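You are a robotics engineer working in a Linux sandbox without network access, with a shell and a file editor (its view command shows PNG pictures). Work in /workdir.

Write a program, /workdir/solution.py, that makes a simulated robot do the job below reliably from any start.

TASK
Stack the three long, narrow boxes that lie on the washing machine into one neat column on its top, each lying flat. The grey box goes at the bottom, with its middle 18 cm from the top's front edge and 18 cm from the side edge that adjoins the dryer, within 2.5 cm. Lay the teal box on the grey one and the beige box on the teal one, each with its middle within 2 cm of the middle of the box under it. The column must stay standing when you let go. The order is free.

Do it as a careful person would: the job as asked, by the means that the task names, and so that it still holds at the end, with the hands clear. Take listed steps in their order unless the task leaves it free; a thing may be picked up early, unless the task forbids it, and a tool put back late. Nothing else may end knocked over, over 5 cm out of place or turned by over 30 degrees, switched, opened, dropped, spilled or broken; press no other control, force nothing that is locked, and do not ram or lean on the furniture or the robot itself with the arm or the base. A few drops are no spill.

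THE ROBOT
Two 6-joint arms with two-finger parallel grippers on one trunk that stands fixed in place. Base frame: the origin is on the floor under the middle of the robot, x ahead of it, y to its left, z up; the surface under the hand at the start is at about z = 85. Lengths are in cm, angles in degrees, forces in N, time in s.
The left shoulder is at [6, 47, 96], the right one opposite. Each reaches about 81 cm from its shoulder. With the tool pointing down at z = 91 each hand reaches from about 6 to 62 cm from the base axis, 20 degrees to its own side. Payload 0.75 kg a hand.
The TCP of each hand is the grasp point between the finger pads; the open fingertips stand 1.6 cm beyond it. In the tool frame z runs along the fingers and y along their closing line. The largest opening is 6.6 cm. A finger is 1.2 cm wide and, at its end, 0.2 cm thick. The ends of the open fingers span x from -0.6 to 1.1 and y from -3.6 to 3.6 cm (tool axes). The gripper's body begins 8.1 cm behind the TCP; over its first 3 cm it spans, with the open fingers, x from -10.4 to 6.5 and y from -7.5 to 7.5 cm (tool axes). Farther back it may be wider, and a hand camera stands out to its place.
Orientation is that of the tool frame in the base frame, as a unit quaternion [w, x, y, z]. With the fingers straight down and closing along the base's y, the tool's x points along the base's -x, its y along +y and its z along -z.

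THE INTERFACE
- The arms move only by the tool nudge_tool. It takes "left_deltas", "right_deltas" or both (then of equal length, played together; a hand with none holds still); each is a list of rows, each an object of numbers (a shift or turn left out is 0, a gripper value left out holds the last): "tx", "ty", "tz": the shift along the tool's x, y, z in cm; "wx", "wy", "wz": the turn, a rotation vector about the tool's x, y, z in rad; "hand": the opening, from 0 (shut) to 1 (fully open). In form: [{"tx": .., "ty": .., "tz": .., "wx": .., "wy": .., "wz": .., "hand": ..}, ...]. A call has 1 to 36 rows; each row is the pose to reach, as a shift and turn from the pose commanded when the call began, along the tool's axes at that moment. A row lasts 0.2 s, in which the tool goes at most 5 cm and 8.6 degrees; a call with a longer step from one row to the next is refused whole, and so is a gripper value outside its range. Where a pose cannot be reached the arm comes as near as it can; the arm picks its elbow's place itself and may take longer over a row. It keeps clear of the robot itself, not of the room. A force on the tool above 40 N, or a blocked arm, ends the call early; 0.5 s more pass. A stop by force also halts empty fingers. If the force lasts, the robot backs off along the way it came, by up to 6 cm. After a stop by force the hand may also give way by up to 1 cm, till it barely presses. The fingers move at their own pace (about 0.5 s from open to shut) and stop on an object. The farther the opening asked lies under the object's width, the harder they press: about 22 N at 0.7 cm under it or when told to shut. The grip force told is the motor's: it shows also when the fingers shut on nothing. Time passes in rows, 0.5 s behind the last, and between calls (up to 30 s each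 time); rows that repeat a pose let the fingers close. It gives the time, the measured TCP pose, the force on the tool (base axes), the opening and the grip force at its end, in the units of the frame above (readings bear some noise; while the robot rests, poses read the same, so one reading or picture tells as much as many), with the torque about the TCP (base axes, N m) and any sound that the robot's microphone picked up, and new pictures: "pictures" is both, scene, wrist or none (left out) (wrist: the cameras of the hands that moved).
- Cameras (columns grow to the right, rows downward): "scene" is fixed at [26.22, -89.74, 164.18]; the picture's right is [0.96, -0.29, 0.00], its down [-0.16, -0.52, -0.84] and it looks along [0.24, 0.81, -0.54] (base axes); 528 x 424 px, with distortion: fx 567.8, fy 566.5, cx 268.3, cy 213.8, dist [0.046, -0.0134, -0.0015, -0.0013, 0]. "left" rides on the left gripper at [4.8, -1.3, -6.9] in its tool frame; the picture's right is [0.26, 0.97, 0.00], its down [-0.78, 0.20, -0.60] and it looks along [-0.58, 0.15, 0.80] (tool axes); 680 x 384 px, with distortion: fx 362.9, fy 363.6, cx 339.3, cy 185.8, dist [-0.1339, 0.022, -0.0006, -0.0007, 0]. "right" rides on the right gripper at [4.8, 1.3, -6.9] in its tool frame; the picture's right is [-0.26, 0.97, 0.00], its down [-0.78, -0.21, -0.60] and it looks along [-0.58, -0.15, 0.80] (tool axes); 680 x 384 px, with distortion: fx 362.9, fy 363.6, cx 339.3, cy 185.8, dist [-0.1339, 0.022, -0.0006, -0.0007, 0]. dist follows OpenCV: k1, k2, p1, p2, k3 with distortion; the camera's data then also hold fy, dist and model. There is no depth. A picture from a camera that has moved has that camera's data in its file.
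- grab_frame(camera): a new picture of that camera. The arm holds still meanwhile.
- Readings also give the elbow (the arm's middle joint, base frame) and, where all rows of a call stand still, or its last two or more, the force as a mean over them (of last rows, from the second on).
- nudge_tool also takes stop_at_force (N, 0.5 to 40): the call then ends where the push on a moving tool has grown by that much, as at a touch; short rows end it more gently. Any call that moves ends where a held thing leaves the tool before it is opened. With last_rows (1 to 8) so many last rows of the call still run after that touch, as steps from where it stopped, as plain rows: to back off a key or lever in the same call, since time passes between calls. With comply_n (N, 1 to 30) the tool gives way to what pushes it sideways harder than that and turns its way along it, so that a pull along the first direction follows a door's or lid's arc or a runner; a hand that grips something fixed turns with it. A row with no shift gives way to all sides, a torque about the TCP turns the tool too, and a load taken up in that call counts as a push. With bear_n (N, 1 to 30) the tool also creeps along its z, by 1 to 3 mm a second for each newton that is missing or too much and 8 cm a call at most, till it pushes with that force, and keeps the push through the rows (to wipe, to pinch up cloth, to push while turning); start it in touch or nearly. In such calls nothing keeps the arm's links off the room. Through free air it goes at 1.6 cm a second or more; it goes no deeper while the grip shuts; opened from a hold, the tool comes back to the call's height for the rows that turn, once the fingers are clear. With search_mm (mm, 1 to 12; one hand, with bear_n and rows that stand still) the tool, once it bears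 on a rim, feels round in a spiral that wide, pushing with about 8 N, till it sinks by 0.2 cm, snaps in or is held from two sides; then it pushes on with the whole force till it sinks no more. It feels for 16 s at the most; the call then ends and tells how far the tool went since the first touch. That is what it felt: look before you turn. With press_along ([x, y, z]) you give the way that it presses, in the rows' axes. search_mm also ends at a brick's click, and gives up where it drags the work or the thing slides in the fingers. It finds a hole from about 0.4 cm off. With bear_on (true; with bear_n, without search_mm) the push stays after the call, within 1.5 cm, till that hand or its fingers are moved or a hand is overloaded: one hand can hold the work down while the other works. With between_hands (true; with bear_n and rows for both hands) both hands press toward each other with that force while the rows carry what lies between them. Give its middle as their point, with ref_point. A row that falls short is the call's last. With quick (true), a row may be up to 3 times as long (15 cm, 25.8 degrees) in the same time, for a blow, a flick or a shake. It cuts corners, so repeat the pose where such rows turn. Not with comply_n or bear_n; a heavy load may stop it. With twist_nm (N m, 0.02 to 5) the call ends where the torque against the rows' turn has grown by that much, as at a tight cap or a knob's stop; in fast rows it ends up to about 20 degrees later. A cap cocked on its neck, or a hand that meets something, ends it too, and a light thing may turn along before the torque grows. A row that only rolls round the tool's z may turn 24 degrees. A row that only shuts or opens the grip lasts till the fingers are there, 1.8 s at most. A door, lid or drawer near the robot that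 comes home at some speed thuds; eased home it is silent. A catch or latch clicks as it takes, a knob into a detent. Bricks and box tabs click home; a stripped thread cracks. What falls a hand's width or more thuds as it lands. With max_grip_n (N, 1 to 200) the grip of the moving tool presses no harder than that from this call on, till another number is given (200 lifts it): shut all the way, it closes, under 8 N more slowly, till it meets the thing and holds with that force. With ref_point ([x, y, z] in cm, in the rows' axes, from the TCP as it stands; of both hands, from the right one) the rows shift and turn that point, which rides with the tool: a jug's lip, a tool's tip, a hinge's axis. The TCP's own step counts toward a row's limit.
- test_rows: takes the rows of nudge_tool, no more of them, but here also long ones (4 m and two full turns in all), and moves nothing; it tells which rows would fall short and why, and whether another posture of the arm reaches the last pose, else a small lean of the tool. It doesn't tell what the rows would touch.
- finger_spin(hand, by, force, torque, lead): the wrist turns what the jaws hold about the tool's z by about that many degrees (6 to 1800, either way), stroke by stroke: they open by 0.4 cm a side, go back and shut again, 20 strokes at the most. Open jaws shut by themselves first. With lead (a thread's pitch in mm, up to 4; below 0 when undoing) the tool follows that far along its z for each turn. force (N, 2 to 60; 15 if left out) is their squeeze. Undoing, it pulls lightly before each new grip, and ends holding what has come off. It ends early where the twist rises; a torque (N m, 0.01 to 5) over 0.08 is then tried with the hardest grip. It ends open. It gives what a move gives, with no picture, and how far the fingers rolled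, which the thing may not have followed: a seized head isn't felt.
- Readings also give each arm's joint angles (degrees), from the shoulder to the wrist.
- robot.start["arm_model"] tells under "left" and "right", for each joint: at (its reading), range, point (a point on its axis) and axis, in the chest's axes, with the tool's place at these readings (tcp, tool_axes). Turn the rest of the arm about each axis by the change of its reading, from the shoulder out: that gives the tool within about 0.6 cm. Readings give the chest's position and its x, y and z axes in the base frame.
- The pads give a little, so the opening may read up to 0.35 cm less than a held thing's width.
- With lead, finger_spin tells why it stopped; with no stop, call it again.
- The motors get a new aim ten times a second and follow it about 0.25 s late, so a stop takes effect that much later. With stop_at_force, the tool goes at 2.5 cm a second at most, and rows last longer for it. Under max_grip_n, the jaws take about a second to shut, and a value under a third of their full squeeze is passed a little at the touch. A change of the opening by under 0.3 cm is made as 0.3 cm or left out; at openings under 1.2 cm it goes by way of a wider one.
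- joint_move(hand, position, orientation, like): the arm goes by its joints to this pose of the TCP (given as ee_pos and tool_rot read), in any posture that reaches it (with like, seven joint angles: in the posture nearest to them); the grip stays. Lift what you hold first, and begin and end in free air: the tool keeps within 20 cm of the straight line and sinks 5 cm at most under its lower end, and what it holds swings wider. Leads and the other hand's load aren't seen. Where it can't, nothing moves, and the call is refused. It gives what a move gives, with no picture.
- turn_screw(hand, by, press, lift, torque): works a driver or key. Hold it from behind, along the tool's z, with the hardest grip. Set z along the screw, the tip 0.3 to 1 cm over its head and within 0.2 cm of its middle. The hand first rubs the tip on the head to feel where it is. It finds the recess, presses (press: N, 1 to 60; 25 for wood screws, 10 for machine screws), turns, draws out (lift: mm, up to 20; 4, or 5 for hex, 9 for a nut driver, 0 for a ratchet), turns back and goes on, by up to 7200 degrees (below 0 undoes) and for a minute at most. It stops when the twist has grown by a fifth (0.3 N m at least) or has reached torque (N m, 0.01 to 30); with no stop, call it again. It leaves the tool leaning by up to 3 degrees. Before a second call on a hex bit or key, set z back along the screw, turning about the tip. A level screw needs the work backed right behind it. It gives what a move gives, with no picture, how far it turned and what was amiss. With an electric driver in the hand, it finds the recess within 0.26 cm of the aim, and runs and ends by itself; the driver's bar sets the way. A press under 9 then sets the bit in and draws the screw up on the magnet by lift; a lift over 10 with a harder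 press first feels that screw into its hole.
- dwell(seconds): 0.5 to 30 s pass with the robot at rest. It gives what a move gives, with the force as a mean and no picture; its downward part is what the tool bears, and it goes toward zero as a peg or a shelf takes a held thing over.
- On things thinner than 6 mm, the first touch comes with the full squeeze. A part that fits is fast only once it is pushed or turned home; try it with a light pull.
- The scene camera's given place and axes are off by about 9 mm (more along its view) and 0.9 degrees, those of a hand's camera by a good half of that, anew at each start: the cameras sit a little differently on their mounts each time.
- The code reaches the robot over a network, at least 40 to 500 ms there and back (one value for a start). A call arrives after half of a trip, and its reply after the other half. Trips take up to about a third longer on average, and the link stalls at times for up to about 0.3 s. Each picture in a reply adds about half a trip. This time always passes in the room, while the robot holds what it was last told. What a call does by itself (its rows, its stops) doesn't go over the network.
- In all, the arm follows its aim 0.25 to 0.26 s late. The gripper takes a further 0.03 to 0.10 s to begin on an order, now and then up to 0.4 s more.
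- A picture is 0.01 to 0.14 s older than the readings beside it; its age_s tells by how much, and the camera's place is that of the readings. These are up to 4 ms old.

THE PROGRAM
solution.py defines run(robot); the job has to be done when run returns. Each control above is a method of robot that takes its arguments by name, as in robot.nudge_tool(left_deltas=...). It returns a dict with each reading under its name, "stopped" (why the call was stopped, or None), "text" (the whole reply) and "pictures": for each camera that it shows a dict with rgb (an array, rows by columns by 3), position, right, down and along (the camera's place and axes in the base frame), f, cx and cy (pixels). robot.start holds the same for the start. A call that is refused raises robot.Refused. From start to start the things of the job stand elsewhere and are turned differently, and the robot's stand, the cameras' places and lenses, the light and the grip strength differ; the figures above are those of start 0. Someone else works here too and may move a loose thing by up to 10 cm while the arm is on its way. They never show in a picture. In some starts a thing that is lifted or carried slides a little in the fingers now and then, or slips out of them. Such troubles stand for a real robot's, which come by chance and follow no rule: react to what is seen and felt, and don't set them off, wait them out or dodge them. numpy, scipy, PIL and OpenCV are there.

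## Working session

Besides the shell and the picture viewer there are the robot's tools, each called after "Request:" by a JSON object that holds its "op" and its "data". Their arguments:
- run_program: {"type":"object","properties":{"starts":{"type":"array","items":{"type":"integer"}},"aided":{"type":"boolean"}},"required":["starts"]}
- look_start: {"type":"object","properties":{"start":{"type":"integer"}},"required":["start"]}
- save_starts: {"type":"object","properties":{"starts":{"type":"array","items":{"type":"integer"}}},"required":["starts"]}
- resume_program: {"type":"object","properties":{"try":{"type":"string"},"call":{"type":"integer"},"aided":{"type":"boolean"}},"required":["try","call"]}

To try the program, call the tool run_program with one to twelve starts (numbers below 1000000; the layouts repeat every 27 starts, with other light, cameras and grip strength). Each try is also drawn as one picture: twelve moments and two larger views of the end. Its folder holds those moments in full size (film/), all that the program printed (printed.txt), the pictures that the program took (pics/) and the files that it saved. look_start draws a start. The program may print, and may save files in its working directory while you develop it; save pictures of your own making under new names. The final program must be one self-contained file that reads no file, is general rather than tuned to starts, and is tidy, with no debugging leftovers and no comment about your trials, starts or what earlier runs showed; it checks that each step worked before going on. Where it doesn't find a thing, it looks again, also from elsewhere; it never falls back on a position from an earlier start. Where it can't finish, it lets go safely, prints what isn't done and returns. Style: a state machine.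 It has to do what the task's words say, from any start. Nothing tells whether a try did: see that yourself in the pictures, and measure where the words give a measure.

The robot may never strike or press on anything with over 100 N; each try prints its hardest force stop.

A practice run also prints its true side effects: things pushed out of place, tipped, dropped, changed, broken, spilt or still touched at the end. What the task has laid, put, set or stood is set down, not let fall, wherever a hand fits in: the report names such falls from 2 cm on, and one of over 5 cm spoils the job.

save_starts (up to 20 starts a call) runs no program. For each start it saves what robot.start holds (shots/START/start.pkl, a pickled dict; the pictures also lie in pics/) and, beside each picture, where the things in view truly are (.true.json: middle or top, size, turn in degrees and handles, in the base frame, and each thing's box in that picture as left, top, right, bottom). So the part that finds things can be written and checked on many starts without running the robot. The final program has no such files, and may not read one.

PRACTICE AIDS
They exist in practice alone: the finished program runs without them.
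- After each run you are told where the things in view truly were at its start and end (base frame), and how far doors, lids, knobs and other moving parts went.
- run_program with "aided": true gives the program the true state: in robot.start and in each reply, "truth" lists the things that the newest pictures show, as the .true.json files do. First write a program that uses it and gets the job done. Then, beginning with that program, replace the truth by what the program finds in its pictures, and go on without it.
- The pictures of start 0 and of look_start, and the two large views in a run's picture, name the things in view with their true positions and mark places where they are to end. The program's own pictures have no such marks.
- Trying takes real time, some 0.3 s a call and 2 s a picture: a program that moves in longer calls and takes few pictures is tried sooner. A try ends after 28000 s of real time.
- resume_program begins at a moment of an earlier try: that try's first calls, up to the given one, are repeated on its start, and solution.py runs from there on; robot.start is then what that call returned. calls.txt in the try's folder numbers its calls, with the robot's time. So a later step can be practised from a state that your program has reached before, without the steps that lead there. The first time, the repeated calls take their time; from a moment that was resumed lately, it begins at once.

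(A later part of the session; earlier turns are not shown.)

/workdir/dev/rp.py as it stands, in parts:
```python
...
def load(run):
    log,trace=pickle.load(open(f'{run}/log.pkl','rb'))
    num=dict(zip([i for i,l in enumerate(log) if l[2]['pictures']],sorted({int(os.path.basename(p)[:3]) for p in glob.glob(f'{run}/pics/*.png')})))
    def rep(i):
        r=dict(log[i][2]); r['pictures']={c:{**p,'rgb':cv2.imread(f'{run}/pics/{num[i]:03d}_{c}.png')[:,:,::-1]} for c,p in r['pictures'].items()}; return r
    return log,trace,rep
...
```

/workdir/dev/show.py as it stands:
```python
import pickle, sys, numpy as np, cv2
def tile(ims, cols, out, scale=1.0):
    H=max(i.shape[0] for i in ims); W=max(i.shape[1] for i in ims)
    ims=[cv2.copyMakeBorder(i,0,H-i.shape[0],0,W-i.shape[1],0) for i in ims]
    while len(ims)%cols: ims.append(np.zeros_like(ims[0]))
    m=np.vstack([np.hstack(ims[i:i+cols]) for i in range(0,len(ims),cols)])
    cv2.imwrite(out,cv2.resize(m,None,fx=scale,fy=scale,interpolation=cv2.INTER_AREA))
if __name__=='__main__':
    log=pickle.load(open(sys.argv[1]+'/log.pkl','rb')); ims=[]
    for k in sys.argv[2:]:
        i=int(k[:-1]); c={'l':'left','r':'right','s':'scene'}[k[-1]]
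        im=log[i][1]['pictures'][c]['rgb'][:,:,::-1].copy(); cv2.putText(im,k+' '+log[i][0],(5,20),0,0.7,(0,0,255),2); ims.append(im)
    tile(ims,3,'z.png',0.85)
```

Request:
{"op": "run_program", "data": {"starts": [13,14,15,16,17,18,19,20], "aided": true}}

```text
start 13: the program ran to its end; ended at 153 s after 86 calls; force stops 0; side effects: none; picture: runs/011_start13/film.png
truly, at the start (base frame, cm): foil box middle [60.1, 22.0, 87.5], turned 0.0 degrees; cling wrap box middle [57.5, -16.3, 87.5], turned 0.0 degrees; baking paper box middle [56.1, 12.8, 87.5], turned 0.0 degrees; washing machine soap drawer middle [34.7, 28.5, 77.0], slid to 0.0 (shut 0.0, open 20.0); washing machine start button middle [26.4, -15.5, 76.0], slid to -0.0 (shut 0.0, open 0.2); washing machine program dial middle [25.6, 10.5, 77.6], turned to 0.0 degrees (shut 0.0, open 315.0); tumble dryer water tank middle [31.8, -34.2, 76.8], slid to 0.0 (shut 0.0, open 20.0); detergent cup middle [75.0, 34.9, 88.5], turned -90.0 degrees
truly, at the end (base frame, cm): foil box middle [44.9, -2.1, 87.5], turned -13.0 degrees; washing machine top top [54.5, 10.0, 85.0], turned -90.0 degrees; cling wrap box middle [44.6, -2.0, 92.5], turned -12.0 degrees; baking paper box middle [44.6, -2.1, 97.5], turned -12.0 degrees; washing machine start button middle [26.4, -15.5, 76.0], slid to -0.0 (shut 0.0, open 0.2); washing machine program dial middle [25.6, 10.5, 77.6], turned to 0.0 degrees (shut 0.0, open 315.0)
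truly, parts that move: washing machine soap drawer slides from 0 (shut) to 200 (open) mm: 0 at the start, 0 to 0 on the way, 0 at the end; washing machine start button slides from 0 (shut) to 2 (open) mm: -0 at the start, -0 to -0 on the way, -0 at the end; washing machine program dial turns from 0 (shut) to 315 (open) degrees: 0 at the start, 0 to 0 on the way, 0 at the end; tumble dryer water tank slides from 0 (shut) to 200 (open) mm: 0 at the start, 0 to 0 on the way, 0 at the end; washing machine water valve turns from 0 (shut) to 90 (open) degrees: 90 at the start, 90 to 90 on the way, 90 at the end; washing machine power button slides from 0 (shut) to 2 (open) mm: -0 at the start, -0 to -0 on the way, -0 at the end; clothespin box lid turns from 0 (shut) to 100 (open) degrees: -0 at the start, -0 to -0 on the way, -0 at the end; washing machine drum turns from 0 (shut) to 120 (open) degrees: 0 at the start, 0 to 0 on the way, 0 at the end
5 left grey -> (44.6,-2.4,L0,-16) p33 o-0.0 e2.4
   !! 15 stopped in row 6 (left hand): the held thing left the tool; the commanded pose is now the measured one []
The grey box has slipped out of the fingers.
20 left grey -> (44.6,-2.4,L0,-12) p33 o-0.0 e3.0
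42 right teal -> (44.8,-2.6,L1,-12) p33 o-0.0 e2.8
64 left beige -> (44.6,-2.3,L2,-12) p33 o0.8 e1.8
The column stands: grey 0.3 cm off, teal 0.3 cm off, beige 0.2 cm off

start 14: the program ran to its end; ended at 211 s after 108 calls; force stops 0; side effects: none; picture: runs/011_start14/film.png
truly, at the start (base frame, cm): foil box middle [61.3, 29.4, 87.5], turned 0.0 degrees; cling wrap box middle [53.3, -8.2, 87.5], turned 0.0 degrees; baking paper box middle [56.9, 17.5, 87.5], turned 0.0 degrees; washing machine start button middle [26.4, -10.5, 76.0], slid to -0.0 (shut 0.0, open 0.2); tumble dryer water tank middle [31.8, -29.2, 76.8], slid to 0.0 (shut 0.0, open 20.0); washing machine program dial middle [25.6, 15.5, 77.6], turned to 0.0 degrees (shut 0.0, open 315.0); linen towel middle [0.2, 105.0, 88.0], its own corners [[-20.7, 120.7, 88.0], [-21.1, 92.5, 88.0], [19.4, 90.7, 88.3], [19.9, 118.9, 88.0]], 100% lying open
truly, at the end (base frame, cm): foil box middle [44.5, 2.5, 87.5], turned 1.0 degrees; washing machine top top [54.5, 15.0, 85.0], turned -90.0 degrees; cling wrap box middle [44.4, 2.4, 92.5], turned 1.0 degrees; baking paper box middle [44.1, 2.6, 97.5], turned 1.0 degrees; washing machine program dial middle [25.6, 15.5, 77.6], turned to 0.0 degrees (shut 0.0, open 315.0)
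truly, parts that move: washing machine start button slides from 0 (shut) to 2 (open) mm: -0 at the start, -0 to -0 on the way, -0 at the end; tumble dryer water tank slides from 0 (shut) to 200 (open) mm: 0 at the start, 0 to 0 on the way, 0 at the end; washing machine program dial turns from 0 (shut) to 315 (open) degrees: 0 at the start, 0 to 0 on the way, 0 at the end; washing machine water valve turns from 0 (shut) to 90 (open) degrees: 90 at the start, 90 to 90 on the way, 90 at the end; washing machine power button slides from 0 (shut) to 2 (open) mm: -0 at the start, -0 to -0 on the way, -0 at the end; clothespin box lid turns from 0 (shut) to 100 (open) degrees: -0 at the start, -0 to -0 on the way, -0 at the end; washing machine soap drawer slides from 0 (shut) to 200 (open) mm: 0 at the start, 0 to 0 on the way, 0 at the end; tumble dryer program dial turns from 0 (shut) to 315 (open) degrees: 0 at the start, 0 to 0 on the way, 0 at the end
5 right teal -> (36.4,-8.1,L0,-13) p25 o-0.0 e3.0
   !! 15 stopped in row 8 (right hand): the held thing left the tool; the commanded pose is now the measured one []
The teal box has slipped out of the fingers.
20 right teal -> (36.4,-8.1,L0,-13) p25 o-0.0 e3.0
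43 left grey -> (44.5,2.8,L0,-1) p25 o-0.0 e3.0
65 left teal -> (44.4,2.3,L1,1) p33 o-0.0 e2.2
87 left beige -> (44.3,2.3,L2,1) p33 o-0.0 e3.0
The column stands: grey 0.5 cm off, teal 0.1 cm off, beige 0.4 cm off

start 15: the program ran to its end; ended at 249 s after 134 calls; force stops 0; side effects: none; picture: runs/011_start15/film.png
truly, at the start (base frame, cm): foil box middle [52.1, 34.0, 87.5], turned 0.0 degrees; cling wrap box middle [55.8, -5.6, 87.5], turned 0.0 degrees; baking paper box middle [53.5, 16.3, 87.5], turned 0.0 degrees; washing machine start button middle [26.4, -5.5, 76.0], slid to -0.0 (shut 0.0, open 0.2); washing machine power button middle [26.4, 5.0, 76.0], slid to -0.0 (shut 0.0, open 0.2); washing machine soap drawer middle [34.7, 38.6, 77.0], slid to 0.0 (shut 0.0, open 20.0); tumble dryer water tank middle [31.8, -24.2, 76.8], slid to 0.0 (shut 0.0, open 20.0); hand towel middle [40.3, -45.0, 85.8], its own corners [[23.2, -32.5, 79.3], [22.6, -33.3, 80.4], [21.7, -33.7, 81.1], [21.5, -32.9, 84.1]], 24% lying open
truly, at the end (base frame, cm): foil box middle [45.0, 7.6, 87.5], turned 0.0 degrees; washing machine top top [54.5, 20.0, 85.0], turned -90.0 degrees; cling wrap box middle [44.9, 7.6, 92.5], turned 0.0 degrees; baking paper box middle [44.7, 7.7, 97.5], turned 0.0 degrees; washing machine program dial middle [25.6, 20.5, 77.6], turned to 0.0 degrees (shut 0.0, open 315.0); tumble dryer water tank middle [31.8, -24.2, 76.8], slid to 0.0 (shut 0.0, open 20.0)
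truly, parts that move: washing machine start button slides from 0 (shut) to 2 (open) mm: -0 at the start, -0 to -0 on the way, -0 at the end; washing machine power button slides from 0 (shut) to 2 (open) mm: -0 at the start, -0 to -0 on the way, -0 at the end; washing machine soap drawer slides from 0 (shut) to 200 (open) mm: 0 at the start, 0 to 0 on the way, 0 at the end; tumble dryer water tank slides from 0 (shut) to 200 (open) mm: 0 at the start, 0 to 0 on the way, 0 at the end; washing machine program dial turns from 0 (shut) to 315 (open) degrees: 0 at the start, 0 to 0 on the way, 0 at the end; washing machine water valve turns from 0 (shut) to 90 (open) degrees: 90 at the start, 90 to 90 on the way, 90 at the end; clothespin box lid turns from 0 (shut) to 100 (open) degrees: -0 at the start, -0 to -0 on the way, -0 at the end; tumble dryer program dial turns from 0 (shut) to 315 (open) degrees: 0 at the start, 0 to 0 on the way, 0 at the end
5 right teal -> (36.8,-3.4,L0,-0) p33 o0.8 e2.0
A box is no longer where it was.
13 right teal drag-> (42.0,-1.2,L0,1) p35 o13.0 e3.0
30 left grey -> (44.9,7.6,L0,-0) p33 o-0.0 e2.2
   !! 40 stopped in row 7 (left hand): the held thing left the tool; the commanded pose is now the measured one []
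The grey box has slipped out of the fingers.
45 left grey -> (44.9,7.6,L0,-0) p33 o-0.0 e2.2
67 left beige -> (45.0,20.6,L0,-0) p33 o-0.0 e2.1
90 left teal -> (45.1,7.5,L1,0) p33 o-0.0 e2.0
112 left beige -> (45.2,7.4,L2,-0) p29 o-0.0 e3.0
The column stands: grey 0.4 cm off, teal 0.1 cm off, beige 0.2 cm off

start 16: the program ran to its end; ended at 272 s after 134 calls; force stops 0; side effects: none; picture: runs/011_start16/film.png
truly, at the start (base frame, cm): foil box middle [58.2, 32.3, 87.5], turned 0.0 degrees; washing machine top top [54.5, 20.0, 85.0], turned -90.0 degrees; cling wrap box middle [56.5, -3.2, 87.5], turned 0.0 degrees; baking paper box middle [48.1, 16.5, 87.5], turned 0.0 degrees; washing machine start button middle [26.4, -5.5, 76.0], slid to -0.0 (shut 0.0, open 0.2); tumble dryer water tank middle [31.8, -24.2, 76.8], slid to 0.0 (shut 0.0, open 20.0); washing machine soap drawer middle [34.7, 38.5, 77.0], slid to 0.0 (shut 0.0, open 20.0)
truly, at the end (base frame, cm): foil box middle [45.1, 7.8, 87.5], turned -1.0 degrees; washing machine top top [54.5, 20.0, 85.0], turned -90.0 degrees; cling wrap box middle [45.1, 7.6, 92.5], turned -1.0 degrees; baking paper box middle [44.9, 7.6, 97.5], turned -2.0 degrees
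truly, parts that move: washing machine start button slides from 0 (shut) to 2 (open) mm: -0 at the start, -0 to -0 on the way, -0 at the end; tumble dryer water tank slides from 0 (shut) to 200 (open) mm: 0 at the start, 0 to 0 on the way, 0 at the end; washing machine soap drawer slides from 0 (shut) to 200 (open) mm: 0 at the start, 0 to 0 on the way, 0 at the end; washing machine power button slides from 0 (shut) to 2 (open) mm: -0 at the start, -0 to -0 on the way, -0 at the end; washing machine water valve turns from 0 (shut) to 90 (open) degrees: 90 at the start, 90 to 90 on the way, 90 at the end; tumble dryer program dial turns from 0 (shut) to 315 (open) degrees: 0 at the start, 0 to 0 on the way, 0 at the end
5 right teal drag-> (40.8,-3.9,L0,0) p25 o10.5 e3.0
23 left grey -> (45.1,7.4,L0,-0) p33 o-0.0 e2.2
45 left beige -> (45.1,20.4,L0,-0) p33 o-0.0 e2.2
A box is no longer where it was.
53 left beige -> (45.1,20.4,L0,-0) p33 o-0.0 e2.2
75 left teal -> (45.2,7.2,L1,-1) p33 o-0.0 e3.0
97 left beige -> (45.3,7.2,L2,-1) p29 o-0.0 e3.0
   !! 107 stopped in row 8 (left hand): the held thing left the tool; the commanded pose is now the measured one []
The beige box has slipped out of the fingers.
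112 left beige -> (45.3,7.1,L2,-1) p29 o-0.0 e3.0
The column stands: grey 0.3 cm off, teal 0.1 cm off, beige 0.2 cm off

start 17: the program ran to its end; ended at 183 s after 99 calls; force stops 0; side effects: none; picture: runs/011_start17/film.png
truly, at the start (base frame, cm): foil box middle [50.8, 26.5, 87.5], turned 0.0 degrees; cling wrap box middle [56.4, -10.0, 87.5], turned 0.0 degrees; baking paper box middle [55.9, 17.7, 87.5], turned 0.0 degrees; washing machine soap drawer middle [34.7, 33.5, 77.0], slid to 0.0 (shut 0.0, open 20.0); washing machine start button middle [26.4, -10.5, 76.0], slid to -0.0 (shut 0.0, open 0.2); washing machine power button middle [26.4, 0.0, 76.0], slid to -0.0 (shut 0.0, open 0.2); tumble dryer water tank middle [31.8, -29.2, 76.8], slid to 0.0 (shut 0.0, open 20.0); detergent cup middle [78.7, 38.0, 88.5], turned -90.0 degrees
truly, at the end (base frame, cm): foil box middle [44.8, 2.5, 87.5], turned 0.0 degrees; washing machine top top [54.5, 15.0, 85.0], turned -90.0 degrees; cling wrap box middle [44.7, 2.3, 92.5], turned -1.0 degrees; baking paper box middle [44.3, 2.3, 97.5], turned 0.0 degrees; washing machine soap drawer middle [34.7, 33.5, 77.0], slid to 0.0 (shut 0.0, open 20.0); washing machine start button middle [26.4, -10.5, 76.0], slid to -0.0 (shut 0.0, open 0.2)
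truly, parts that move: washing machine soap drawer slides from 0 (shut) to 200 (open) mm: 0 at the start, 0 to 0 on the way, 0 at the end; washing machine start button slides from 0 (shut) to 2 (open) mm: -0 at the start, -0 to -0 on the way, -0 at the end; washing machine power button slides from 0 (shut) to 2 (open) mm: -0 at the start, -0 to -0 on the way, -0 at the end; tumble dryer water tank slides from 0 (shut) to 200 (open) mm: 0 at the start, 0 to 0 on the way, 0 at the end; washing machine program dial turns from 0 (shut) to 315 (open) degrees: 0 at the start, 0 to 0 on the way, 0 at the end; washing machine water valve turns from 0 (shut) to 90 (open) degrees: 90 at the start, 90 to 90 on the way, 90 at the end; clothespin box lid turns from 0 (shut) to 100 (open) degrees: -0 at the start, -0 to -0 on the way, -0 at the end; tumble dryer program dial turns from 0 (shut) to 315 (open) degrees: 0 at the start, 0 to 0 on the way, 0 at the end
5 right teal -> (36.5,-7.7,L0,-12) p29 o-0.0 e2.9
28 left grey -> (44.4,3.4,L0,0) p33 o-0.0 e2.3
50 left teal -> (44.4,3.2,L1,0) p33 o-0.0 e2.8
72 left beige -> (44.5,3.1,L2,-0) p33 o-0.0 e3.0
The column stands: grey 0.5 cm off, teal 0.2 cm off, beige 0.3 cm off

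start 18: the program ran to its end; ended at 158 s after 89 calls; force stops 0; side effects: none; picture: runs/011_start18/film.png
truly, at the start (base frame, cm): foil box middle [54.0, 31.0, 87.5], turned 0.0 degrees; cling wrap box middle [57.9, -3.4, 87.5], turned 0.0 degrees; baking paper box middle [56.8, 22.8, 87.5], turned 0.0 degrees; washing machine program dial middle [25.6, 20.5, 77.6], turned to 0.0 degrees (shut 0.0, open 315.0); washing machine start button middle [26.4, -5.5, 76.0], slid to -0.0 (shut 0.0, open 0.2); washing machine power button middle [26.4, 5.0, 76.0], slid to -0.0 (shut 0.0, open 0.2); washing machine soap drawer middle [34.7, 38.5, 77.0], slid to 0.0 (shut 0.0, open 20.0); tumble dryer water tank middle [31.8, -24.2, 76.8], slid to 0.0 (shut 0.0, open 20.0)
truly, at the end (base frame, cm): foil box middle [45.0, 8.1, 87.5], turned 0.0 degrees; washing machine top top [54.5, 20.0, 85.0], turned -90.0 degrees; cling wrap box middle [45.2, 7.9, 92.5], turned 0.0 degrees; baking paper box middle [45.2, 8.2, 97.5], turned 1.0 degrees; washing machine program dial middle [25.6, 20.5, 77.6], turned to 0.0 degrees (shut 0.0, open 315.0)
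truly, parts that move: washing machine program dial turns from 0 (shut) to 315 (open) degrees: 0 at the start, 0 to 0 on the way, 0 at the end; washing machine start button slides from 0 (shut) to 2 (open) mm: -0 at the start, -0 to -0 on the way, -0 at the end; washing machine power button slides from 0 (shut) to 2 (open) mm: -0 at the start, -0 to -0 on the way, -0 at the end; washing machine soap drawer slides from 0 (shut) to 200 (open) mm: 0 at the start, 0 to 0 on the way, 0 at the end; tumble dryer water tank slides from 0 (shut) to 200 (open) mm: 0 at the start, 0 to 0 on the way, 0 at the end; washing machine water valve turns from 0 (shut) to 90 (open) degrees: 90 at the start, 90 to 90 on the way, 90 at the end; tumble dryer program dial turns from 0 (shut) to 315 (open) degrees: 0 at the start, 0 to 0 on the way, 0 at the end; washing machine drum turns from 0 (shut) to 120 (open) degrees: 0 at the start, 0 to 0 on the way, 0 at the end
5 right teal drag-> (38.5,-3.5,L0,0) p35 o10.5 e3.0
24 left grey -> (45.1,8.0,L0,-0) p29 o-0.0 e1.5
45 left teal -> (45.4,8.2,L1,0) p33 o-0.0 e3.0
67 left beige -> (45.7,8.1,L2,0) p29 o-0.0 e3.0
The column stands: grey 0.4 cm off, teal 0.2 cm off, beige 0.2 cm off

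start 19: the program ran to its end; ended at 184 s after 92 calls; force stops 0; side effects: none; picture: runs/011_start19/film.png
truly, at the start (base frame, cm): foil box middle [59.0, 36.5, 87.5], turned 0.0 degrees; washing machine top top [54.5, 25.0, 85.0], turned -90.0 degrees; cling wrap box middle [49.4, 0.2, 87.5], turned 0.0 degrees; baking paper box middle [59.4, 26.1, 87.5], turned 0.0 degrees; washing machine soap drawer middle [34.7, 43.5, 77.0], slid to 0.0 (shut 0.0, open 20.0); tumble dryer water tank middle [31.8, -19.2, 76.8], slid to 0.0 (shut 0.0, open 20.0); hand towel middle [40.3, -40.0, 85.8], its own corners [[23.2, -27.5, 79.3], [22.6, -28.3, 80.4], [21.7, -28.7, 81.1], [21.5, -27.9, 84.1]], 24% lying open; detergent cup middle [78.5, 48.0, 88.5], turned -90.0 degrees
truly, at the end (base frame, cm): foil box middle [45.0, 12.7, 87.5], turned -1.0 degrees; washing machine top top [54.5, 25.0, 85.0], turned -90.0 degrees; cling wrap box middle [44.9, 12.7, 92.5], turned 0.0 degrees; baking paper box middle [44.9, 12.4, 97.5], turned 0.0 degrees; washing machine program dial middle [25.6, 25.5, 77.6], turned to 0.0 degrees (shut 0.0, open 315.0); tumble dryer program dial middle [23.6, -37.5, 77.6], turned to 0.0 degrees (shut 0.0, open 315.0); hand towel middle [40.3, -40.0, 85.8], its own corners [[23.2, -27.5, 79.3], [22.6, -28.3, 80.4], [21.7, -28.7, 81.1], [21.5, -27.9, 84.1]], 24% lying open; tumble dryer water tank middle [31.8, -19.2, 76.8], slid to 0.0 (shut 0.0, open 20.0)
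truly, parts that move: washing machine soap drawer slides from 0 (shut) to 200 (open) mm: 0 at the start, 0 to 0 on the way, 0 at the end; tumble dryer water tank slides from 0 (shut) to 200 (open) mm: 0 at the start, 0 to 0 on the way, 0 at the end; tumble dryer program dial turns from 0 (shut) to 315 (open) degrees: 0 at the start, 0 to 0 on the way, 0 at the end; washing machine program dial turns from 0 (shut) to 315 (open) degrees: 0 at the start, 0 to 0 on the way, 0 at the end; washing machine start button slides from 0 (shut) to 2 (open) mm: -0 at the start, -0 to -0 on the way, -0 at the end; washing machine power button slides from 0 (shut) to 2 (open) mm: -0 at the start, -0 to -0 on the way, -0 at the end; washing machine water valve turns from 0 (shut) to 90 (open) degrees: 90 at the start, 90 to 90 on the way, 90 at the end; washing machine drum turns from 0 (shut) to 120 (open) degrees: 0 at the start, 0 to 0 on the way, 0 at the end
5 right teal -> (44.2,-0.7,L0,-0) p33 o0.8 e3.0
26 left grey -> (44.3,12.3,L0,-0) p25 o-0.0 e3.0
48 left teal -> (44.6,12.3,L1,-1) p33 o-0.0 e3.0
70 left beige -> (44.6,12.2,L2,-1) p29 o-0.0 e3.0
The column stands: grey 0.4 cm off, teal 0.1 cm off, beige 0.4 cm off

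start 20: the program ran to its end; ended at 152 s after 89 calls; force stops 0; side effects: none; picture: runs/011_start20/film.png
truly, at the start (base frame, cm): foil box middle [58.9, 33.0, 87.5], turned 0.0 degrees; washing machine top top [54.5, 20.0, 85.0], turned -90.0 degrees; cling wrap box middle [51.3, -5.2, 87.5], turned 0.0 degrees; baking paper box middle [48.5, 20.4, 87.5], turned 0.0 degrees; washing machine start button middle [26.4, -5.5, 76.0], slid to -0.0 (shut 0.0, open 0.2); tumble dryer water tank middle [31.8, -24.2, 76.8], slid to 0.0 (shut 0.0, open 20.0); washing machine program dial middle [25.6, 20.5, 77.6], turned to 0.0 degrees (shut 0.0, open 315.0)
truly, at the end (base frame, cm): foil box middle [44.9, 7.7, 87.5], turned 0.0 degrees; washing machine top top [54.5, 20.0, 85.0], turned -90.0 degrees; cling wrap box middle [44.8, 7.4, 92.5], turned -1.0 degrees; baking paper box middle [44.5, 7.4, 97.5], turned -1.0 degrees; washing machine program dial middle [25.6, 20.5, 77.6], turned to 0.0 degrees (shut 0.0, open 315.0); tumble dryer water tank middle [31.8, -24.2, 76.8], slid to 0.0 (shut 0.0, open 20.0); tumble dryer program dial middle [23.6, -42.5, 77.6], turned to 0.0 degrees (shut 0.0, open 315.0)
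truly, parts that move: washing machine start button slides from 0 (shut) to 2 (open) mm: -0 at the start, -0 to -0 on the way, -0 at the end; tumble dryer water tank slides from 0 (shut) to 200 (open) mm: 0 at the start, 0 to 0 on the way, 0 at the end; washing machine program dial turns from 0 (shut) to 315 (open) degrees: 0 at the start, 0 to 0 on the way, 0 at the end; washing machine water valve turns from 0 (shut) to 90 (open) degrees: 90 at the start, 90 to 90 on the way, 90 at the end; washing machine power button slides from 0 (shut) to 2 (open) mm: -0 at the start, -0 to -0 on the way, -0 at the end; clothespin box lid turns from 0 (shut) to 100 (open) degrees: -0 at the start, -0 to -0 on the way, -0 at the end; washing machine soap drawer slides from 0 (shut) to 200 (open) mm: 0 at the start, 0 to 0 on the way, 0 at the end; tumble dryer program dial turns from 0 (shut) to 315 (open) degrees: 0 at the start, 0 to 0 on the way, 0 at the end
5 right teal -> (40.9,-3.3,L0,-0) p29 o-0.0 e3.0
   !! 18 stopped in row 8 (right hand): the held thing left the tool; the commanded pose is now the measured one []
The teal box has slipped out of the fingers.
23 left grey -> (45.0,7.7,L0,-0) p25 o-0.0 e3.0
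45 left teal -> (45.1,7.8,L1,-1) p33 o0.8 e2.0
67 left beige -> (45.1,7.5,L2,-1) p29 o-0.0 e3.0
The column stands: grey 0.3 cm off, teal 0.3 cm off, beige 0.2 cm off
```

```bash
cd /workdir/dev && export OMP_NUM_THREADS=1; python3 - <<'EOF'
import pickle,glob
for run in sorted(glob.glob('../runs/011_*')+glob.glob('../runs/010_*')):
    log,tr=pickle.load(open(run+'/log.pkl','rb'))
    g=[]
    for t in tr:
        if t['state']=='GRASP':
            i=t['call']; h=t['move'][0]; r=log[i][2]; n=log[i+1][2]
            slip='left the tool' in str(n.get('stopped'))
            g.append(f"{t['move'][1][0]}{h[0]} {r[h+'_gripper_force']:.0f}N {r[h+'_opening']:.2f}"+(f" SLIP dz{n[h+'_ee_pos'][2]-r[h+'_ee_pos'][2]:.1f}" if slip else ''))
    print(run[8:],' | '.join(g))
EOF
python3 aim.py 011; python3 aim2.py 011
```

```text
010_start10 tr 12N 4.91 | gl 13N 4.90 | tl 13N 4.90 | bl 12N 4.90
010_start11 tr 12N 4.90 | tr 12N 4.90 | gl 12N 4.90 | bl 12N 4.90 | bl 12N 4.90 | tl 12N 4.90 | bl 12N 4.90
010_start12 tl 12N 4.90 | tr 12N 4.90 | gl 12N 4.90 SLIP dz10.2 | gl 12N 4.90 | tl 12N 4.90 | bl 12N 4.90 SLIP dz9.2 | bl 13N 4.90
010_start5 tr 12N 4.90 | gl 12N 4.91 | tl 12N 4.91 | bl 12N 4.90 SLIP dz13.8 | bl 12N 4.90
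010_start6 tr 11N 4.92 | gl 10N 4.92 | tl 11N 4.92 | bl 11N 4.92
010_start7 tr 12N 4.92 | gl 12N 4.92 | tl 12N 4.92 | bl 12N 4.92 | tl 12N 4.92 | bl 12N 4.92
010_start8 gl 12N 4.90 | tr 13N 4.90 | bl 12N 4.90
010_start9 tr 11N 4.90 | gl 11N 4.90 | bl 13N 4.90 | tl 12N 4.90 | bl 12N 4.90
011_start13 gl 11N 4.88 SLIP dz9.5 | gl 11N 4.88 | tr 11N 4.88 | bl 12N 4.88
011_start14 tr 13N 4.91 SLIP dz5.5 | tr 13N 4.91 | gl 12N 4.91 | tl 13N 4.91 | bl 12N 4.91
011_start15 tr 12N 4.90 | gl 13N 4.90 SLIP dz10.4 | gl 11N 4.93 | bl 12N 4.90 | tl 12N 4.90 | bl 12N 4.90
011_start16 tr 12N 4.90 | gl 11N 4.90 | bl 11N 4.90 | tl 12N 4.90 | bl 11N 4.90 SLIP dz15.2 | bl 11N 4.90
011_start17 tr 12N 4.92 | gl 13N 4.92 | tl 12N 4.92 | bl 12N 4.92
011_start18 tr 12N 4.90 | gl 12N 4.90 | tl 12N 4.90 | bl 13N 4.90
011_start19 tr 12N 4.89 | gl 12N 4.89 | tl 12N 4.90 | bl 12N 4.89
011_start20 tr 14N 4.90 | gl 14N 4.90 | tl 13N 4.90 | bl 14N 4.90
011_start13 n3 fp0 [0, 0] maxerr [0.1 0.4 0.1]
011_start14 n4 fp0 [1, 1] maxerr [0.1 0.4 0.5]
011_start15 n4 fp0 [1, 1] maxerr [0.1 0.2 0.5]
011_start16 n4 fp0 [1, 1] maxerr [0.2 0.1 0.2]
011_start17 n4 fp0 [1, 1] maxerr [0.4 0.8 0.5]
011_start18 n3 fp0 [1, 1] maxerr [0.2 0.1 0.2]
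011_start19 n4 fp0 [1, 1] maxerr [0.2 0.1 0.2]
011_start20 n4 fp0 [1, 1] maxerr [0.6 0.8 1.5]
rms
 [[0.21 0.17 0.69 0.82]
 [0.17 0.24 0.3  0.8 ]
 [0.17 0.25 0.34 0.88]
 [0.12 0.19 0.67 0.69]
 [0.11 0.18 0.68 0.62]] 
max
 [[0.68 0.36 3.39 1.76]
 [0.65 0.78 1.19 2.22]
 [0.61 0.82 1.49 3.01]
 [0.3  0.59 3.56 1.55]
 [0.28 0.56 3.6  1.33]]
011_start20 16 teal right [[-0.7, -0.3, 3.4, -1.0], [-0.6, 0.6, 1.2, -2.2], [-0.6, 0.8, 1.5, -3.0], [0.2, -0.6, 3.6, -0.9]] [(30, 54), (42, 56)]
```

```bash
cd /workdir && head -14 runs/011_start20/trace.txt | cut -c1-220; python3 dev/lg.py runs/011_start20 8 21; ls runs/011_start20/pics | head -20; python3 - <<'EOF'
import cv2,glob,sys
sys.path.insert(0,'dev')
from show import tile
f=sorted(glob.glob('runs/011_start20/pics/*.png'))
print(f[:14])
tile([cv2.imread(p) for p in f[6:14]],4,'z.png',0.7)
EOF
```

```text
5 SURVEY -> PLAN 2.7s  b(48.9,20.4,L0,-0)e[0.4,-0.0] t(51.7,-5.4,L0,-0)e[0.4,-0.2] g(59.3,32.9,L0,-0)e[0.4,-0.1]
5 PLAN -> APPROACH 0.1s right teal -> (40.9,-3.3,L0,-0) p29 o-0.0 e3.0
9 APPROACH -> GRASP 1.9s  b(48.8,20.3,L0,-0)e[0.3,-0.1] t(51.6,-5.5,L0,-0)e[0.3,-0.3] g(59.2,32.9,L0,-0)e[0.3,-0.1]
14 GRASP -> CARRY 0.0s 
15 CARRY -> AIM 0.0s 
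17 AIM -> CARRY 0.3s held [40.4 -2.  88.8] rot [ 0.1  3.2 -1.2] slid [-0.2 -0.9  2.2] [ 0.6 -3.3  1.3] true [40.7, -2.5, 87.6] y1.0 t2
18 CARRY -> RELEASE 0.0s 
19 RELEASE -> SURVEY 0.0s 
23 SURVEY -> PLAN 2.7s  b(48.9,20.4,L0,-0)e[0.4,-0.0] t(41.0,-3.7,L0,1)e[0.2,-0.1] g(59.3,33.0,L0,-0)e[0.4,-0.0]
23 PLAN -> APPROACH 0.0s left grey -> (45.0,7.7,L0,-0) p25 o-0.0 e3.0
27 APPROACH -> GRASP 2.0s  b(49.0,20.5,L0,-0)e[0.5,0.1] t(41.1,-3.6,L0,1)e[0.3,0.0] g(59.2,32.9,L0,-0)e[0.3,-0.1]
32 GRASP -> CARRY 0.0s 
33 CARRY -> AIM 0.0s 
35 AIM -> LOWER 0.3s held [44.   7.5 88.5] rot [ 0.9 -2.  -0.5] slid [0.4 0.4 0.7] [0.3 2.2 0.2] true [43.7, 7.6, 88.5] y-1.0 t2
000_left.json
000_left.png
000_right.json
000_right.png
000_scene.json
000_scene.png
004_scene.json
004_scene.png
005_left.json
005_left.png
006_right.json
006_right.png
009_scene.json
009_scene.png
010_left.json
010_left.png
011_right.json
011_right.png
020_scene.json
020_scene.png
['runs/011_start20/pics/000_left.png', 'runs/011_start20/pics/000_right.png', 'runs/011_start20/pics/000_scene.png', 'runs/011_start20/pics/004_scene.png', 'runs/011_start20/pics/005_left.png', 'runs/011_start20/pics/006_right.png', 'runs/011_start20/pics/009_scene.png', 'runs/011_start20/pics/010_left.png', 'runs/011_start20/pics/011_right.png', 'runs/011_start20/pics/020_scene.png', 'runs/011_start20/pics/021_left.png', 'runs/011_start20/pics/026_scene.png', 'runs/011_start20/pics/027_left.png', 'runs/011_start20/pics/028_right.png']Traceback (most recent call last):
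  File "/workdir/dev/lg.py", line 7, in <module>
    log, trace = pickle.load(open(f'/workdir/runs/{run}/log.pkl', 'rb'))
                             ~~~~^^^^^^^^^^^^^^^^^^^^^^^^^^^^^^^^^^^^^^
FileNotFoundError: [Errno 2] No such file or directory: '/workdir/runs/runs/011_start20/log.pkl'
```

View /workdir/z.png

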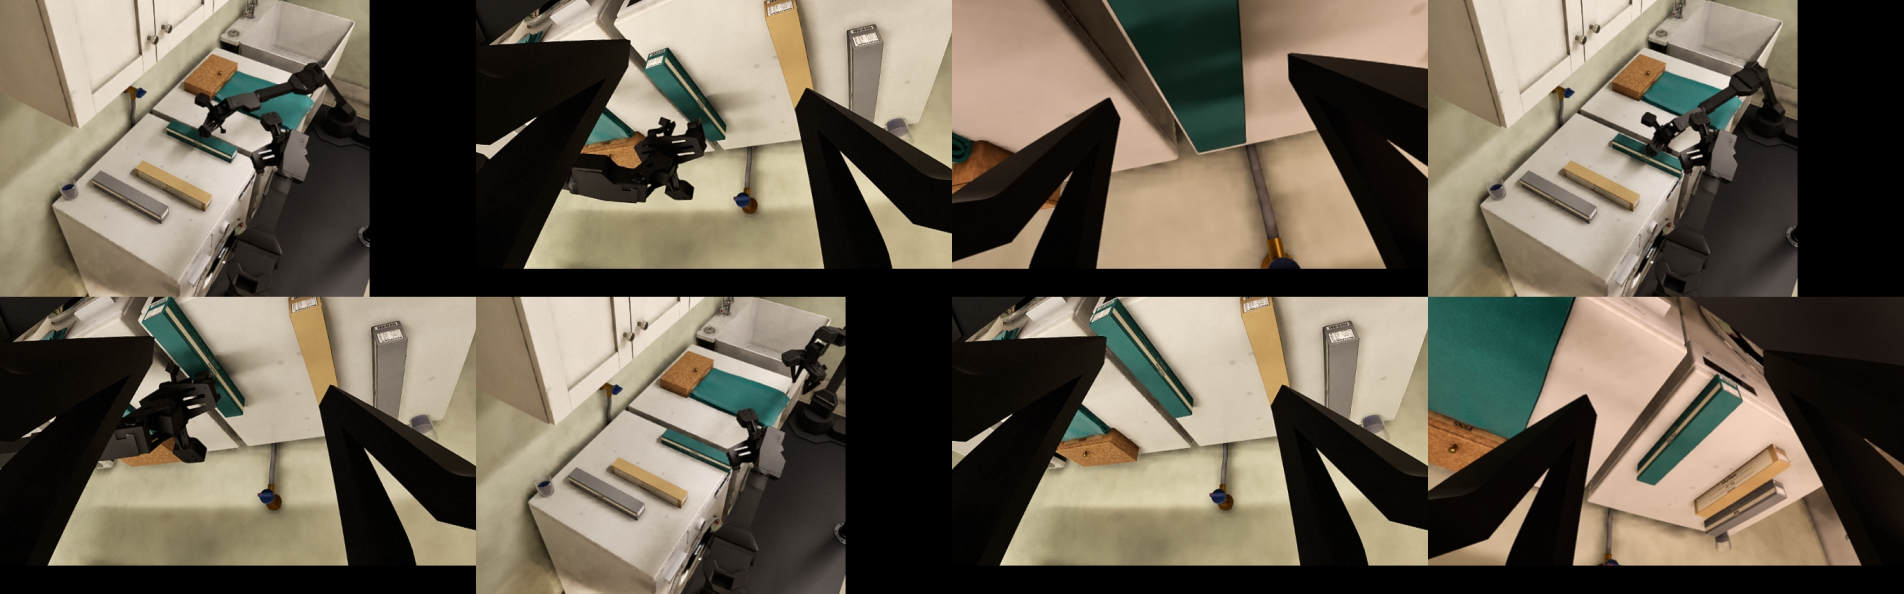

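```bash
cd /workdir && cat dev/lg.py; python3 dev/lg.py 011_start20 9 20; python3 - <<'EOF'
import pickle
for run,idx in (('011_start20',(14,15,18)),('011_start13',(14,15)),('011_start16',(107,))):
    log,tr=pickle.load(open(f'runs/{run}/log.pkl','rb'))
    for i in idx:
        r=log[i][2]; print(run,i,{k:v for k,v in r.items() if k not in('text','truth','pictures') and 'joint' not in k and 'chest' not in k and 'elbow' not in k and 'rot' not in k})
EOF
grep -h AIM runs/011_*/trace.txt runs/010_*/trace.txt runs/009_*/trace.txt | grep -o "slid.*\] true" | sed 's/true//' | tr '\n' ';' | cut -c1-4500
```

```text
import sys, pickle, numpy as np
sys.path.insert(0, '/workdir/dev')
import sol as S
from scipy.spatial.transform import Rotation
np.set_printoptions(precision=2, suppress=True, linewidth=200)
run = sys.argv[1]; a, b = int(sys.argv[2]), int(sys.argv[3])
log, trace = pickle.load(open(f'/workdir/runs/{run}/log.pkl', 'rb'))
def rd(rep, h):
    w, x, y, z = rep[f'{h}_tool_rot']; return S.frame(Rotation.from_quat([x, y, z, w]).as_matrix(), rep[f'{h}_ee_pos'])
cmd = {h: rd(log[0][2], h) for h in ('left', 'right')}
N = {'foil box': 'g', 'cling wrap box': 't', 'baking paper box': 'b'}
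st = {t['call']: t['state'] for t in trace}
for i, (name, kw, rep) in enumerate(log):
    txt = ''
    if name == 'nudge_tool':
        h = 'left' if 'left_deltas' in kw else 'right'; r = kw[f'{h}_deltas'][-1]
        cmd[h] = cmd[h] @ S.displaced(np.eye(4), np.array([r[k] for k in ('tx', 'ty', 'tz', 'wx', 'wy', 'wz')]))
        R = rd(rep, h); d = S.displacement(cmd[h], R)
        sh = np.array([6, 47 if h == 'left' else -47, 96.])
        txt = f"{h[0]} n{len(kw[f'{h}_deltas'])} cmd {cmd[h][:3,3]} read-cmd {d[:3]} {d[3:]/S.DEG} op {rep[f'{h}_opening']:.2f} F {np.array(rep[f'{h}_ft_force']).round(0)} sp {S.spare_reach(sh, cmd[h]):.1f} {(rep.get('stopped') or '')[:30]}"
        if rep['stopped'] or any('out of reach' in k for k in rep): cmd[h] = R
        snd = [f'{k}:{v}' for k, v in rep.items() if 'sound' in k or 'heard' in k]
        txt += ' '.join(snd)
    elif name == 'grab_frame':
        txt = kw['camera'] + ' ' + ' '.join(f"{N[t['name']]}{t['centre']}y{t['yaw']:.0f}t{t['tilt']}" for t in rep.get('truth') or [] if t['name'] in N)
    if a <= i <= b: print(i, f"{rep.get('clock', 0):.0f}s", txt, st.get(i, ''))
9 0s right g[58.9, 33.0, 87.5]y0t0 t[51.3, -5.2, 87.5]y0t0 b[48.5, 20.4, 87.5]y0t0 APPROACH
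10 23s r n4 cmd [50.67 -5.6  91.93] read-cmd [-0.2   0.21  0.69] [0.62 0.1  0.32] op 6.60 F [1. 2. 6.] sp 4.1  
11 24s r n2 cmd [50.95 -5.62 90.8 ] read-cmd [-0.23  0.26  0.82] [ 0.83 -0.11  0.17] op 6.60 F [3. 4. 6.] sp 4.2  
12 25s r n3 cmd [51.25 -5.66 89.27] read-cmd [-0.17  0.32  0.81] [ 0.89 -0.1   0.1 ] op 6.60 F [2. 2. 5.] sp 4.3  
13 26s r n3 cmd [51.61 -5.71 87.21] read-cmd [-0.14  0.43  0.84] [ 0.95 -0.2   0.04] op 6.60 F [3. 4. 6.] sp 4.4  
14 29s r n6 cmd [51.61 -5.71 87.21] read-cmd [-0.11  0.31  0.56] [0.67 0.02 0.2 ] op 4.90 F [-4. -4.  4.] sp 4.4  GRASP
15 32s r n12 cmd [40.48 -3.15 90.51] read-cmd [-0.29  0.39  0.99] [ 0.76 -0.09  0.2 ] op 4.90 F [1. 5. 8.] sp 8.4  CARRY
16 0s scene g[58.9, 33.0, 87.5]y0t0 t[40.7, -2.5, 87.6]y1t2 b[48.5, 20.4, 87.5]y0t0 
17 0s left g[58.9, 33.0, 87.5]y0t0 t[40.7, -2.5, 87.6]y1t2 b[48.5, 20.4, 87.5]y0t0 AIM
18 36s r n8 cmd [40.19 -4.08 92.69] read-cmd [-0.01  0.17  0.55] [ 0.45 -0.05 -0.16] op 2.55 F [ -5. -10.  -3.] sp 9.7 stopped in row 8 (right hand): CARRY
19 38s r n4 cmd [40.18 -3.91 93.24] read-cmd [-0.04 -0.13  0.02] [-0.27  0.03 -0.32] op 6.55 F [-4. -9. -2.] sp 9.5  RELEASE
20 43s r n21 cmd [ 14. -25. 118.] read-cmd [-0.02 -0.21 -0.46] [ 0.03 -0.46 -0.08] op 6.55 F [  1.  -0. -10.] sp 13.3  
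011_start20 14 {'stopped': None, 'clock': 29.2, 'left_ee_pos': [15.6, 20.75, 119.32], 'left_ft_force': [-0.4, 2.5, -1.5], 'left_mean force': [-0.04, 2.33, -1.76], 'left_wrist_torque': [-0.01, 0.04, -0.05], 'left_opening': 6.6, 'left_gripper_force': 0.1, 'right_ee_pos': [51.5, -5.4, 87.77], 'right_ft_force': [-4.0, -4.1, 4.5], 'right_mean force': [-3.79, -3.58, 3.88], 'right_wrist_torque': [0.11, 0.26, -0.02], 'right_opening': 4.9, 'right_gripper_force': 13.6}
011_start20 15 {'stopped': None, 'clock': 32.3, 'left_ee_pos': [15.6, 20.75, 119.32], 'left_ft_force': [0.5, 1.8, -2.5], 'left_mean force': [0.02, 2.25, -1.17], 'left_wrist_torque': [0.01, 0.03, -0.06], 'left_opening': 6.6, 'left_gripper_force': 0.0, 'right_ee_pos': [40.19, -2.76, 91.5], 'right_ft_force': [0.7, 5.2, 8.1], 'right_mean force': [0.81, 5.47, 7.27], 'right_wrist_torque': [-0.44, 0.29, -0.22], 'right_opening': 4.9, 'right_gripper_force': 11.0}
011_start20 18 {'stopped': 'stopped in row 8 (right hand): the held thing left the tool; the commanded pose is now the measured one', 'clock': 35.6, 'left_ee_pos': [15.6, 20.75, 119.32], 'left_ft_force': [1.1, 1.4, -4.3], 'left_mean force': [-0.34, 1.75, -1.34], 'left_wrist_torque': [-0.31, -0.04, -0.13], 'left_opening': 6.6, 'left_gripper_force': 0.0, 'right_ee_pos': [40.18, -3.91, 93.24], 'right_ft_force': [-4.7, -9.7, -3.1], 'right_mean force': [1.92, 4.54, 4.25], 'right_wrist_torque': [0.23, -0.19, 0.14], 'right_opening': 2.55, 'right_gripper_force': 0.0, 'stopped in row 8 (right hand)': 'the held thing left the tool; the commanded pose is now the measured one'}
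011_start13 14 {'stopped': None, 'clock': 28.8, 'left_ee_pos': [59.84, 20.98, 88.96], 'left_ft_force': [-1.1, -0.6, 5.7], 'left_mean force': [0.33, -1.31, 5.43], 'left_wrist_torque': [0.48, 0.27, 0.31], 'left_opening': 4.88, 'left_gripper_force': 11.4, 'right_ee_pos': [13.95, -24.98, 117.91], 'right_ft_force': [1.8, 3.6, 1.8], 'right_mean force': [1.79, 3.48, 1.81], 'right_wrist_torque': [0.14, 0.01, 0.03], 'right_opening': 6.6, 'right_gripper_force': 0.0}
011_start13 15 {'stopped': 'stopped in row 6 (left hand): the held thing left the tool; the commanded pose is now the measured one', 'clock': 31.2, 'left_ee_pos': [57.48, 20.64, 98.48], 'left_ft_force': [7.6, -3.9, 3.4], 'left_wrist_torque': [0.16, 0.38, 0.16], 'left_opening': 2.15, 'left_gripper_force': 0.1, 'right_ee_pos': [13.97, -25.0, 117.92], 'right_ft_force': [1.5, -0.2, 1.2], 'right_wrist_torque': [0.14, 0.04, 0.11], 'right_opening': 6.6, 'right_gripper_force': 0.1, 'stopped in row 6 (left hand)': 'the held thing left the tool; the commanded pose is now the measured one'}
011_start16 107 {'stopped': 'stopped in row 8 (left hand): the held thing left the tool; the commanded pose is now the measured one', 'clock': 225.6, 'left_ee_pos': [42.56, 20.54, 103.17], 'left_ft_force': [-3.7, 2.6, -3.7], 'left_wrist_torque': [-0.11, -0.21, -0.09], 'left_opening': 1.63, 'left_gripper_force': 0.0, 'right_ee_pos': [13.71, -25.23, 118.1], 'right_ft_force': [0.5, 0.6, 0.6], 'right_wrist_torque': [-0.02, 0.02, -0.01], 'right_opening': 6.6, 'right_gripper_force': 0.1, 'stopped in row 8 (left hand)': 'the held thing left the tool; the commanded pose is now the measured one'}
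slid [-0.4 -0.  -0.3] [-0.4  1.5 -0.4] ;slid [ 0.2  0.  -0.3] [-0.6  2.4  0.4] ;slid [-0.2  0.1 -0.3] [-0.2  0.6  1.1] ;slid [-0.1  0.3  0.1] [-0.5  2.3 -0.3] ;slid [ 0.3 -0.2  0.5] [-0.2  4.5  1.7] ;slid [-0.2 -0.  -0.1] [-0.   1.4 -0.1] ;slid [ 0.3 -0.1  0.6] [-0.   2.8 -0.3] ;slid [ 0.  -0.   0.1] [-0.4  0.4  0.6] ;slid [0.1 0.1 0.5] [-0.1  3.5 -2.3] ;slid [ 0.1  0.1 -0.2] [-0.2  1.  -0.4] ;slid [-0.   0.3 -0.1] [-0.5  0.2  0.7] ;slid [0.2 0.4 0. ] [-0.4  4.5  0.3] ;slid [ 0.1  0.2 -0.3] [0.3 1.6 0.1] ;slid [-0.  -0.1 -0.4] [-1.1  0.4 -0.2] ;slid [0.1 0.1 0.6] [-0.   1.4 -0.7] ;slid [-0.1  0.7  0.5] [0.2 2.  0.1] ;slid [-0.3  0.  -0.2] [ 0.2  2.4 -0.4] ;slid [ 0.1 -0.1 -0.2] [ 0.3  1.2 -0.3] ;slid [-0.1  0.  -0.5] [-0.3  2.9 -0.5] ;slid [0.2 0.1 0. ] [-0.1  0.   0.7] ;slid [ 0.3 -0.2 -0.2] [ 1.1  0.8 -0.3] ;slid [ 0.3  0.2 -0. ] [-0.3  0.1  1.2] ;slid [-0.  -0.  -0.6] [-1.1  0.8 -0.9] ;slid [ 0.3 -0.1 -0.1] [-0.8  1.9 -0.9] ;slid [ 0.1 -0.1 -0.2] [-0.3  0.6 -0.3] ;slid [ 0.2 -0.2  0. ] [ 0.4  1.5 -0.2] ;slid [-0.2 -0.9  2.2] [ 0.6 -3.3  1.3] ;slid [0.4 0.4 0.7] [0.3 2.2 0.2] ;slid [-0.  -0.2  0.5] [0.4 0.7 0. ] ;slid [ 0.1  0.1 -0.4] [-0.4  1.5  0.4] ;slid [0.6 0.1 0.1] [ 1.3 -2.2  1.6] ;slid [-0.1  0.3 -0. ] [-0.   2.2  0.1] ;slid [-0.2 -0.2 -0.3] [0.5 1.7 0.3] ;slid [-0.2  0.  -0.4] [ 0.   1.1 -0.6] ;slid [ 0. -0.  0.] [0. 0. 0.] ;slid [-0.3  0.1 -0.4] [-1.7  3.5  0.1] ;slid [-0.   0.3 -0.5] [ 0.1  1.2 -0.4] ;slid [-0.  0.  0.] [-0. -0.  0.] ;slid [ 0.1  0.5 -0.3] [ 0.5  2.9 -1.7] ;slid [-0.1 -0.  -0.2] [-0.2  1.1 -0.1] ;slid [ 0.1  0.1 -0.1] [0.4 1.1 0.2] ;slid [ 0. -0.  0.] [0. 0. 0.] ;slid [ 0.1 -0.3 -0.5] [-1.   0.1  0.6] ;slid [0.1 0.1 0.6] [ 0.4  2.5 -0.9] ;slid [ 0.1 -0.1 -0.3] [0.2 0.5 0.1] ;slid [-0.  -0.  -0.3] [ 0.2  1.8 -0.1] ;slid [-1.  -0.5 -0.3] [-0.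  -2.5 -0.5] ;slid [ 0.5 -0.   1.1] [-0.4  2.8 -0.1] ;slid [-0.4  0.3  0.9] [ 0.4  0.2 -0.4] ;slid [ 0.3 -0.3 -0.1] [-0.6  1.9 -0.2] ;slid [ 0.  -0.2  0.2] [-0.1  0.3 -0.1] ;slid [-0.4 -0.6  0.5] [-0.1  4.2  0.3] ;slid [-0.1 -0.1 -0.5] [ 0.4  0.  -0.2] ;slid [-0.1 -0.3 -0.2] [-0.5  2.6 -0.8] ;slid [ 0. -0.  0.] [-0.  0. -0.] ;slid [0.2 0.4 0.2] [ 0.   3.2 -0.6] ;slid [ 0.2  0.1 -0.6] [-1.5  1.  -0.3] ;slid [-0.1  0.2 -0.3] [ 0.2  1.7 -0. ] ;slid [-0.   0.1  0.4] [ 0.5 -0.1  0.2] ;slid [-0.  -0.  -0.3] [ 0.1  1.5 -0.4] ;slid [0.7 0.3 0.2] [-0.3  2.3  0. ] ;slid [-0.3 -0.2 -0.2] [-1.   3.9 -0. ] ;slid [ 0.3 -0.1 -0.2] [-0.5  1.5 -0.7] ;slid [ 0.2 -0.2  0.3] [-0.5  0.7 -0.4] ;slid [ 0.3  0.5 -0. ] [ 0.1  0.6 -0.5] ;slid [0.2 0.2 0.1] [ 0.1  1.8 -1.3] ;slid [-0.  -0.2  0.1] [ 0.   1.1 -0.8] ;slid [0.2 0.1 0.6] [0.3 1.9 0.4] ;slid [-0.4  0.4  0. ] [-0.   1.9  0.6] ;slid [0.2 0.  0.2] [-0.3 -0.5  0.5] ;slid [-0.4  0.1 -0.1] [-0.2  1.5  0.5] ;slid [ 0.2  0.1 -0.1] [-0.1  0.7  0.5] ;slid [0.1 0.2 0.4] [-0.8  2.1  0.2] ;slid [-0.1 -0.1 -0.3] [-0.6  0.5 -0.2] ;slid [ 0.3  0.1 -0.1] [-0.1  0.8 -0.1] ;slid [ 0. -0.  0.] [0. 0. 0.] ;slid [-0.1  0.2  1.3] [-0.4  5.9  0.6] ;slid [ 0.1 -0.2 -0.7] [ 0.9  0.3 -0.4] ;slid [-0.2  0.3  0.1] [-0.3  1.5 -0.2] ;slid [ 0.1 -0.2 -0.4] [-1.   1.1  0.1] ;slid [0.4 0.3 0.3] [ 1.1  2.4 -0.6] ;slid [0.1 0.3 0.1] [ 1.  3. -2.] ;slid [-0.2 -0.  -0.5] [-0.4  1.  -0.6] ;slid [0.1 0.  0. ] [0.  0.8 0.4] ;
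```

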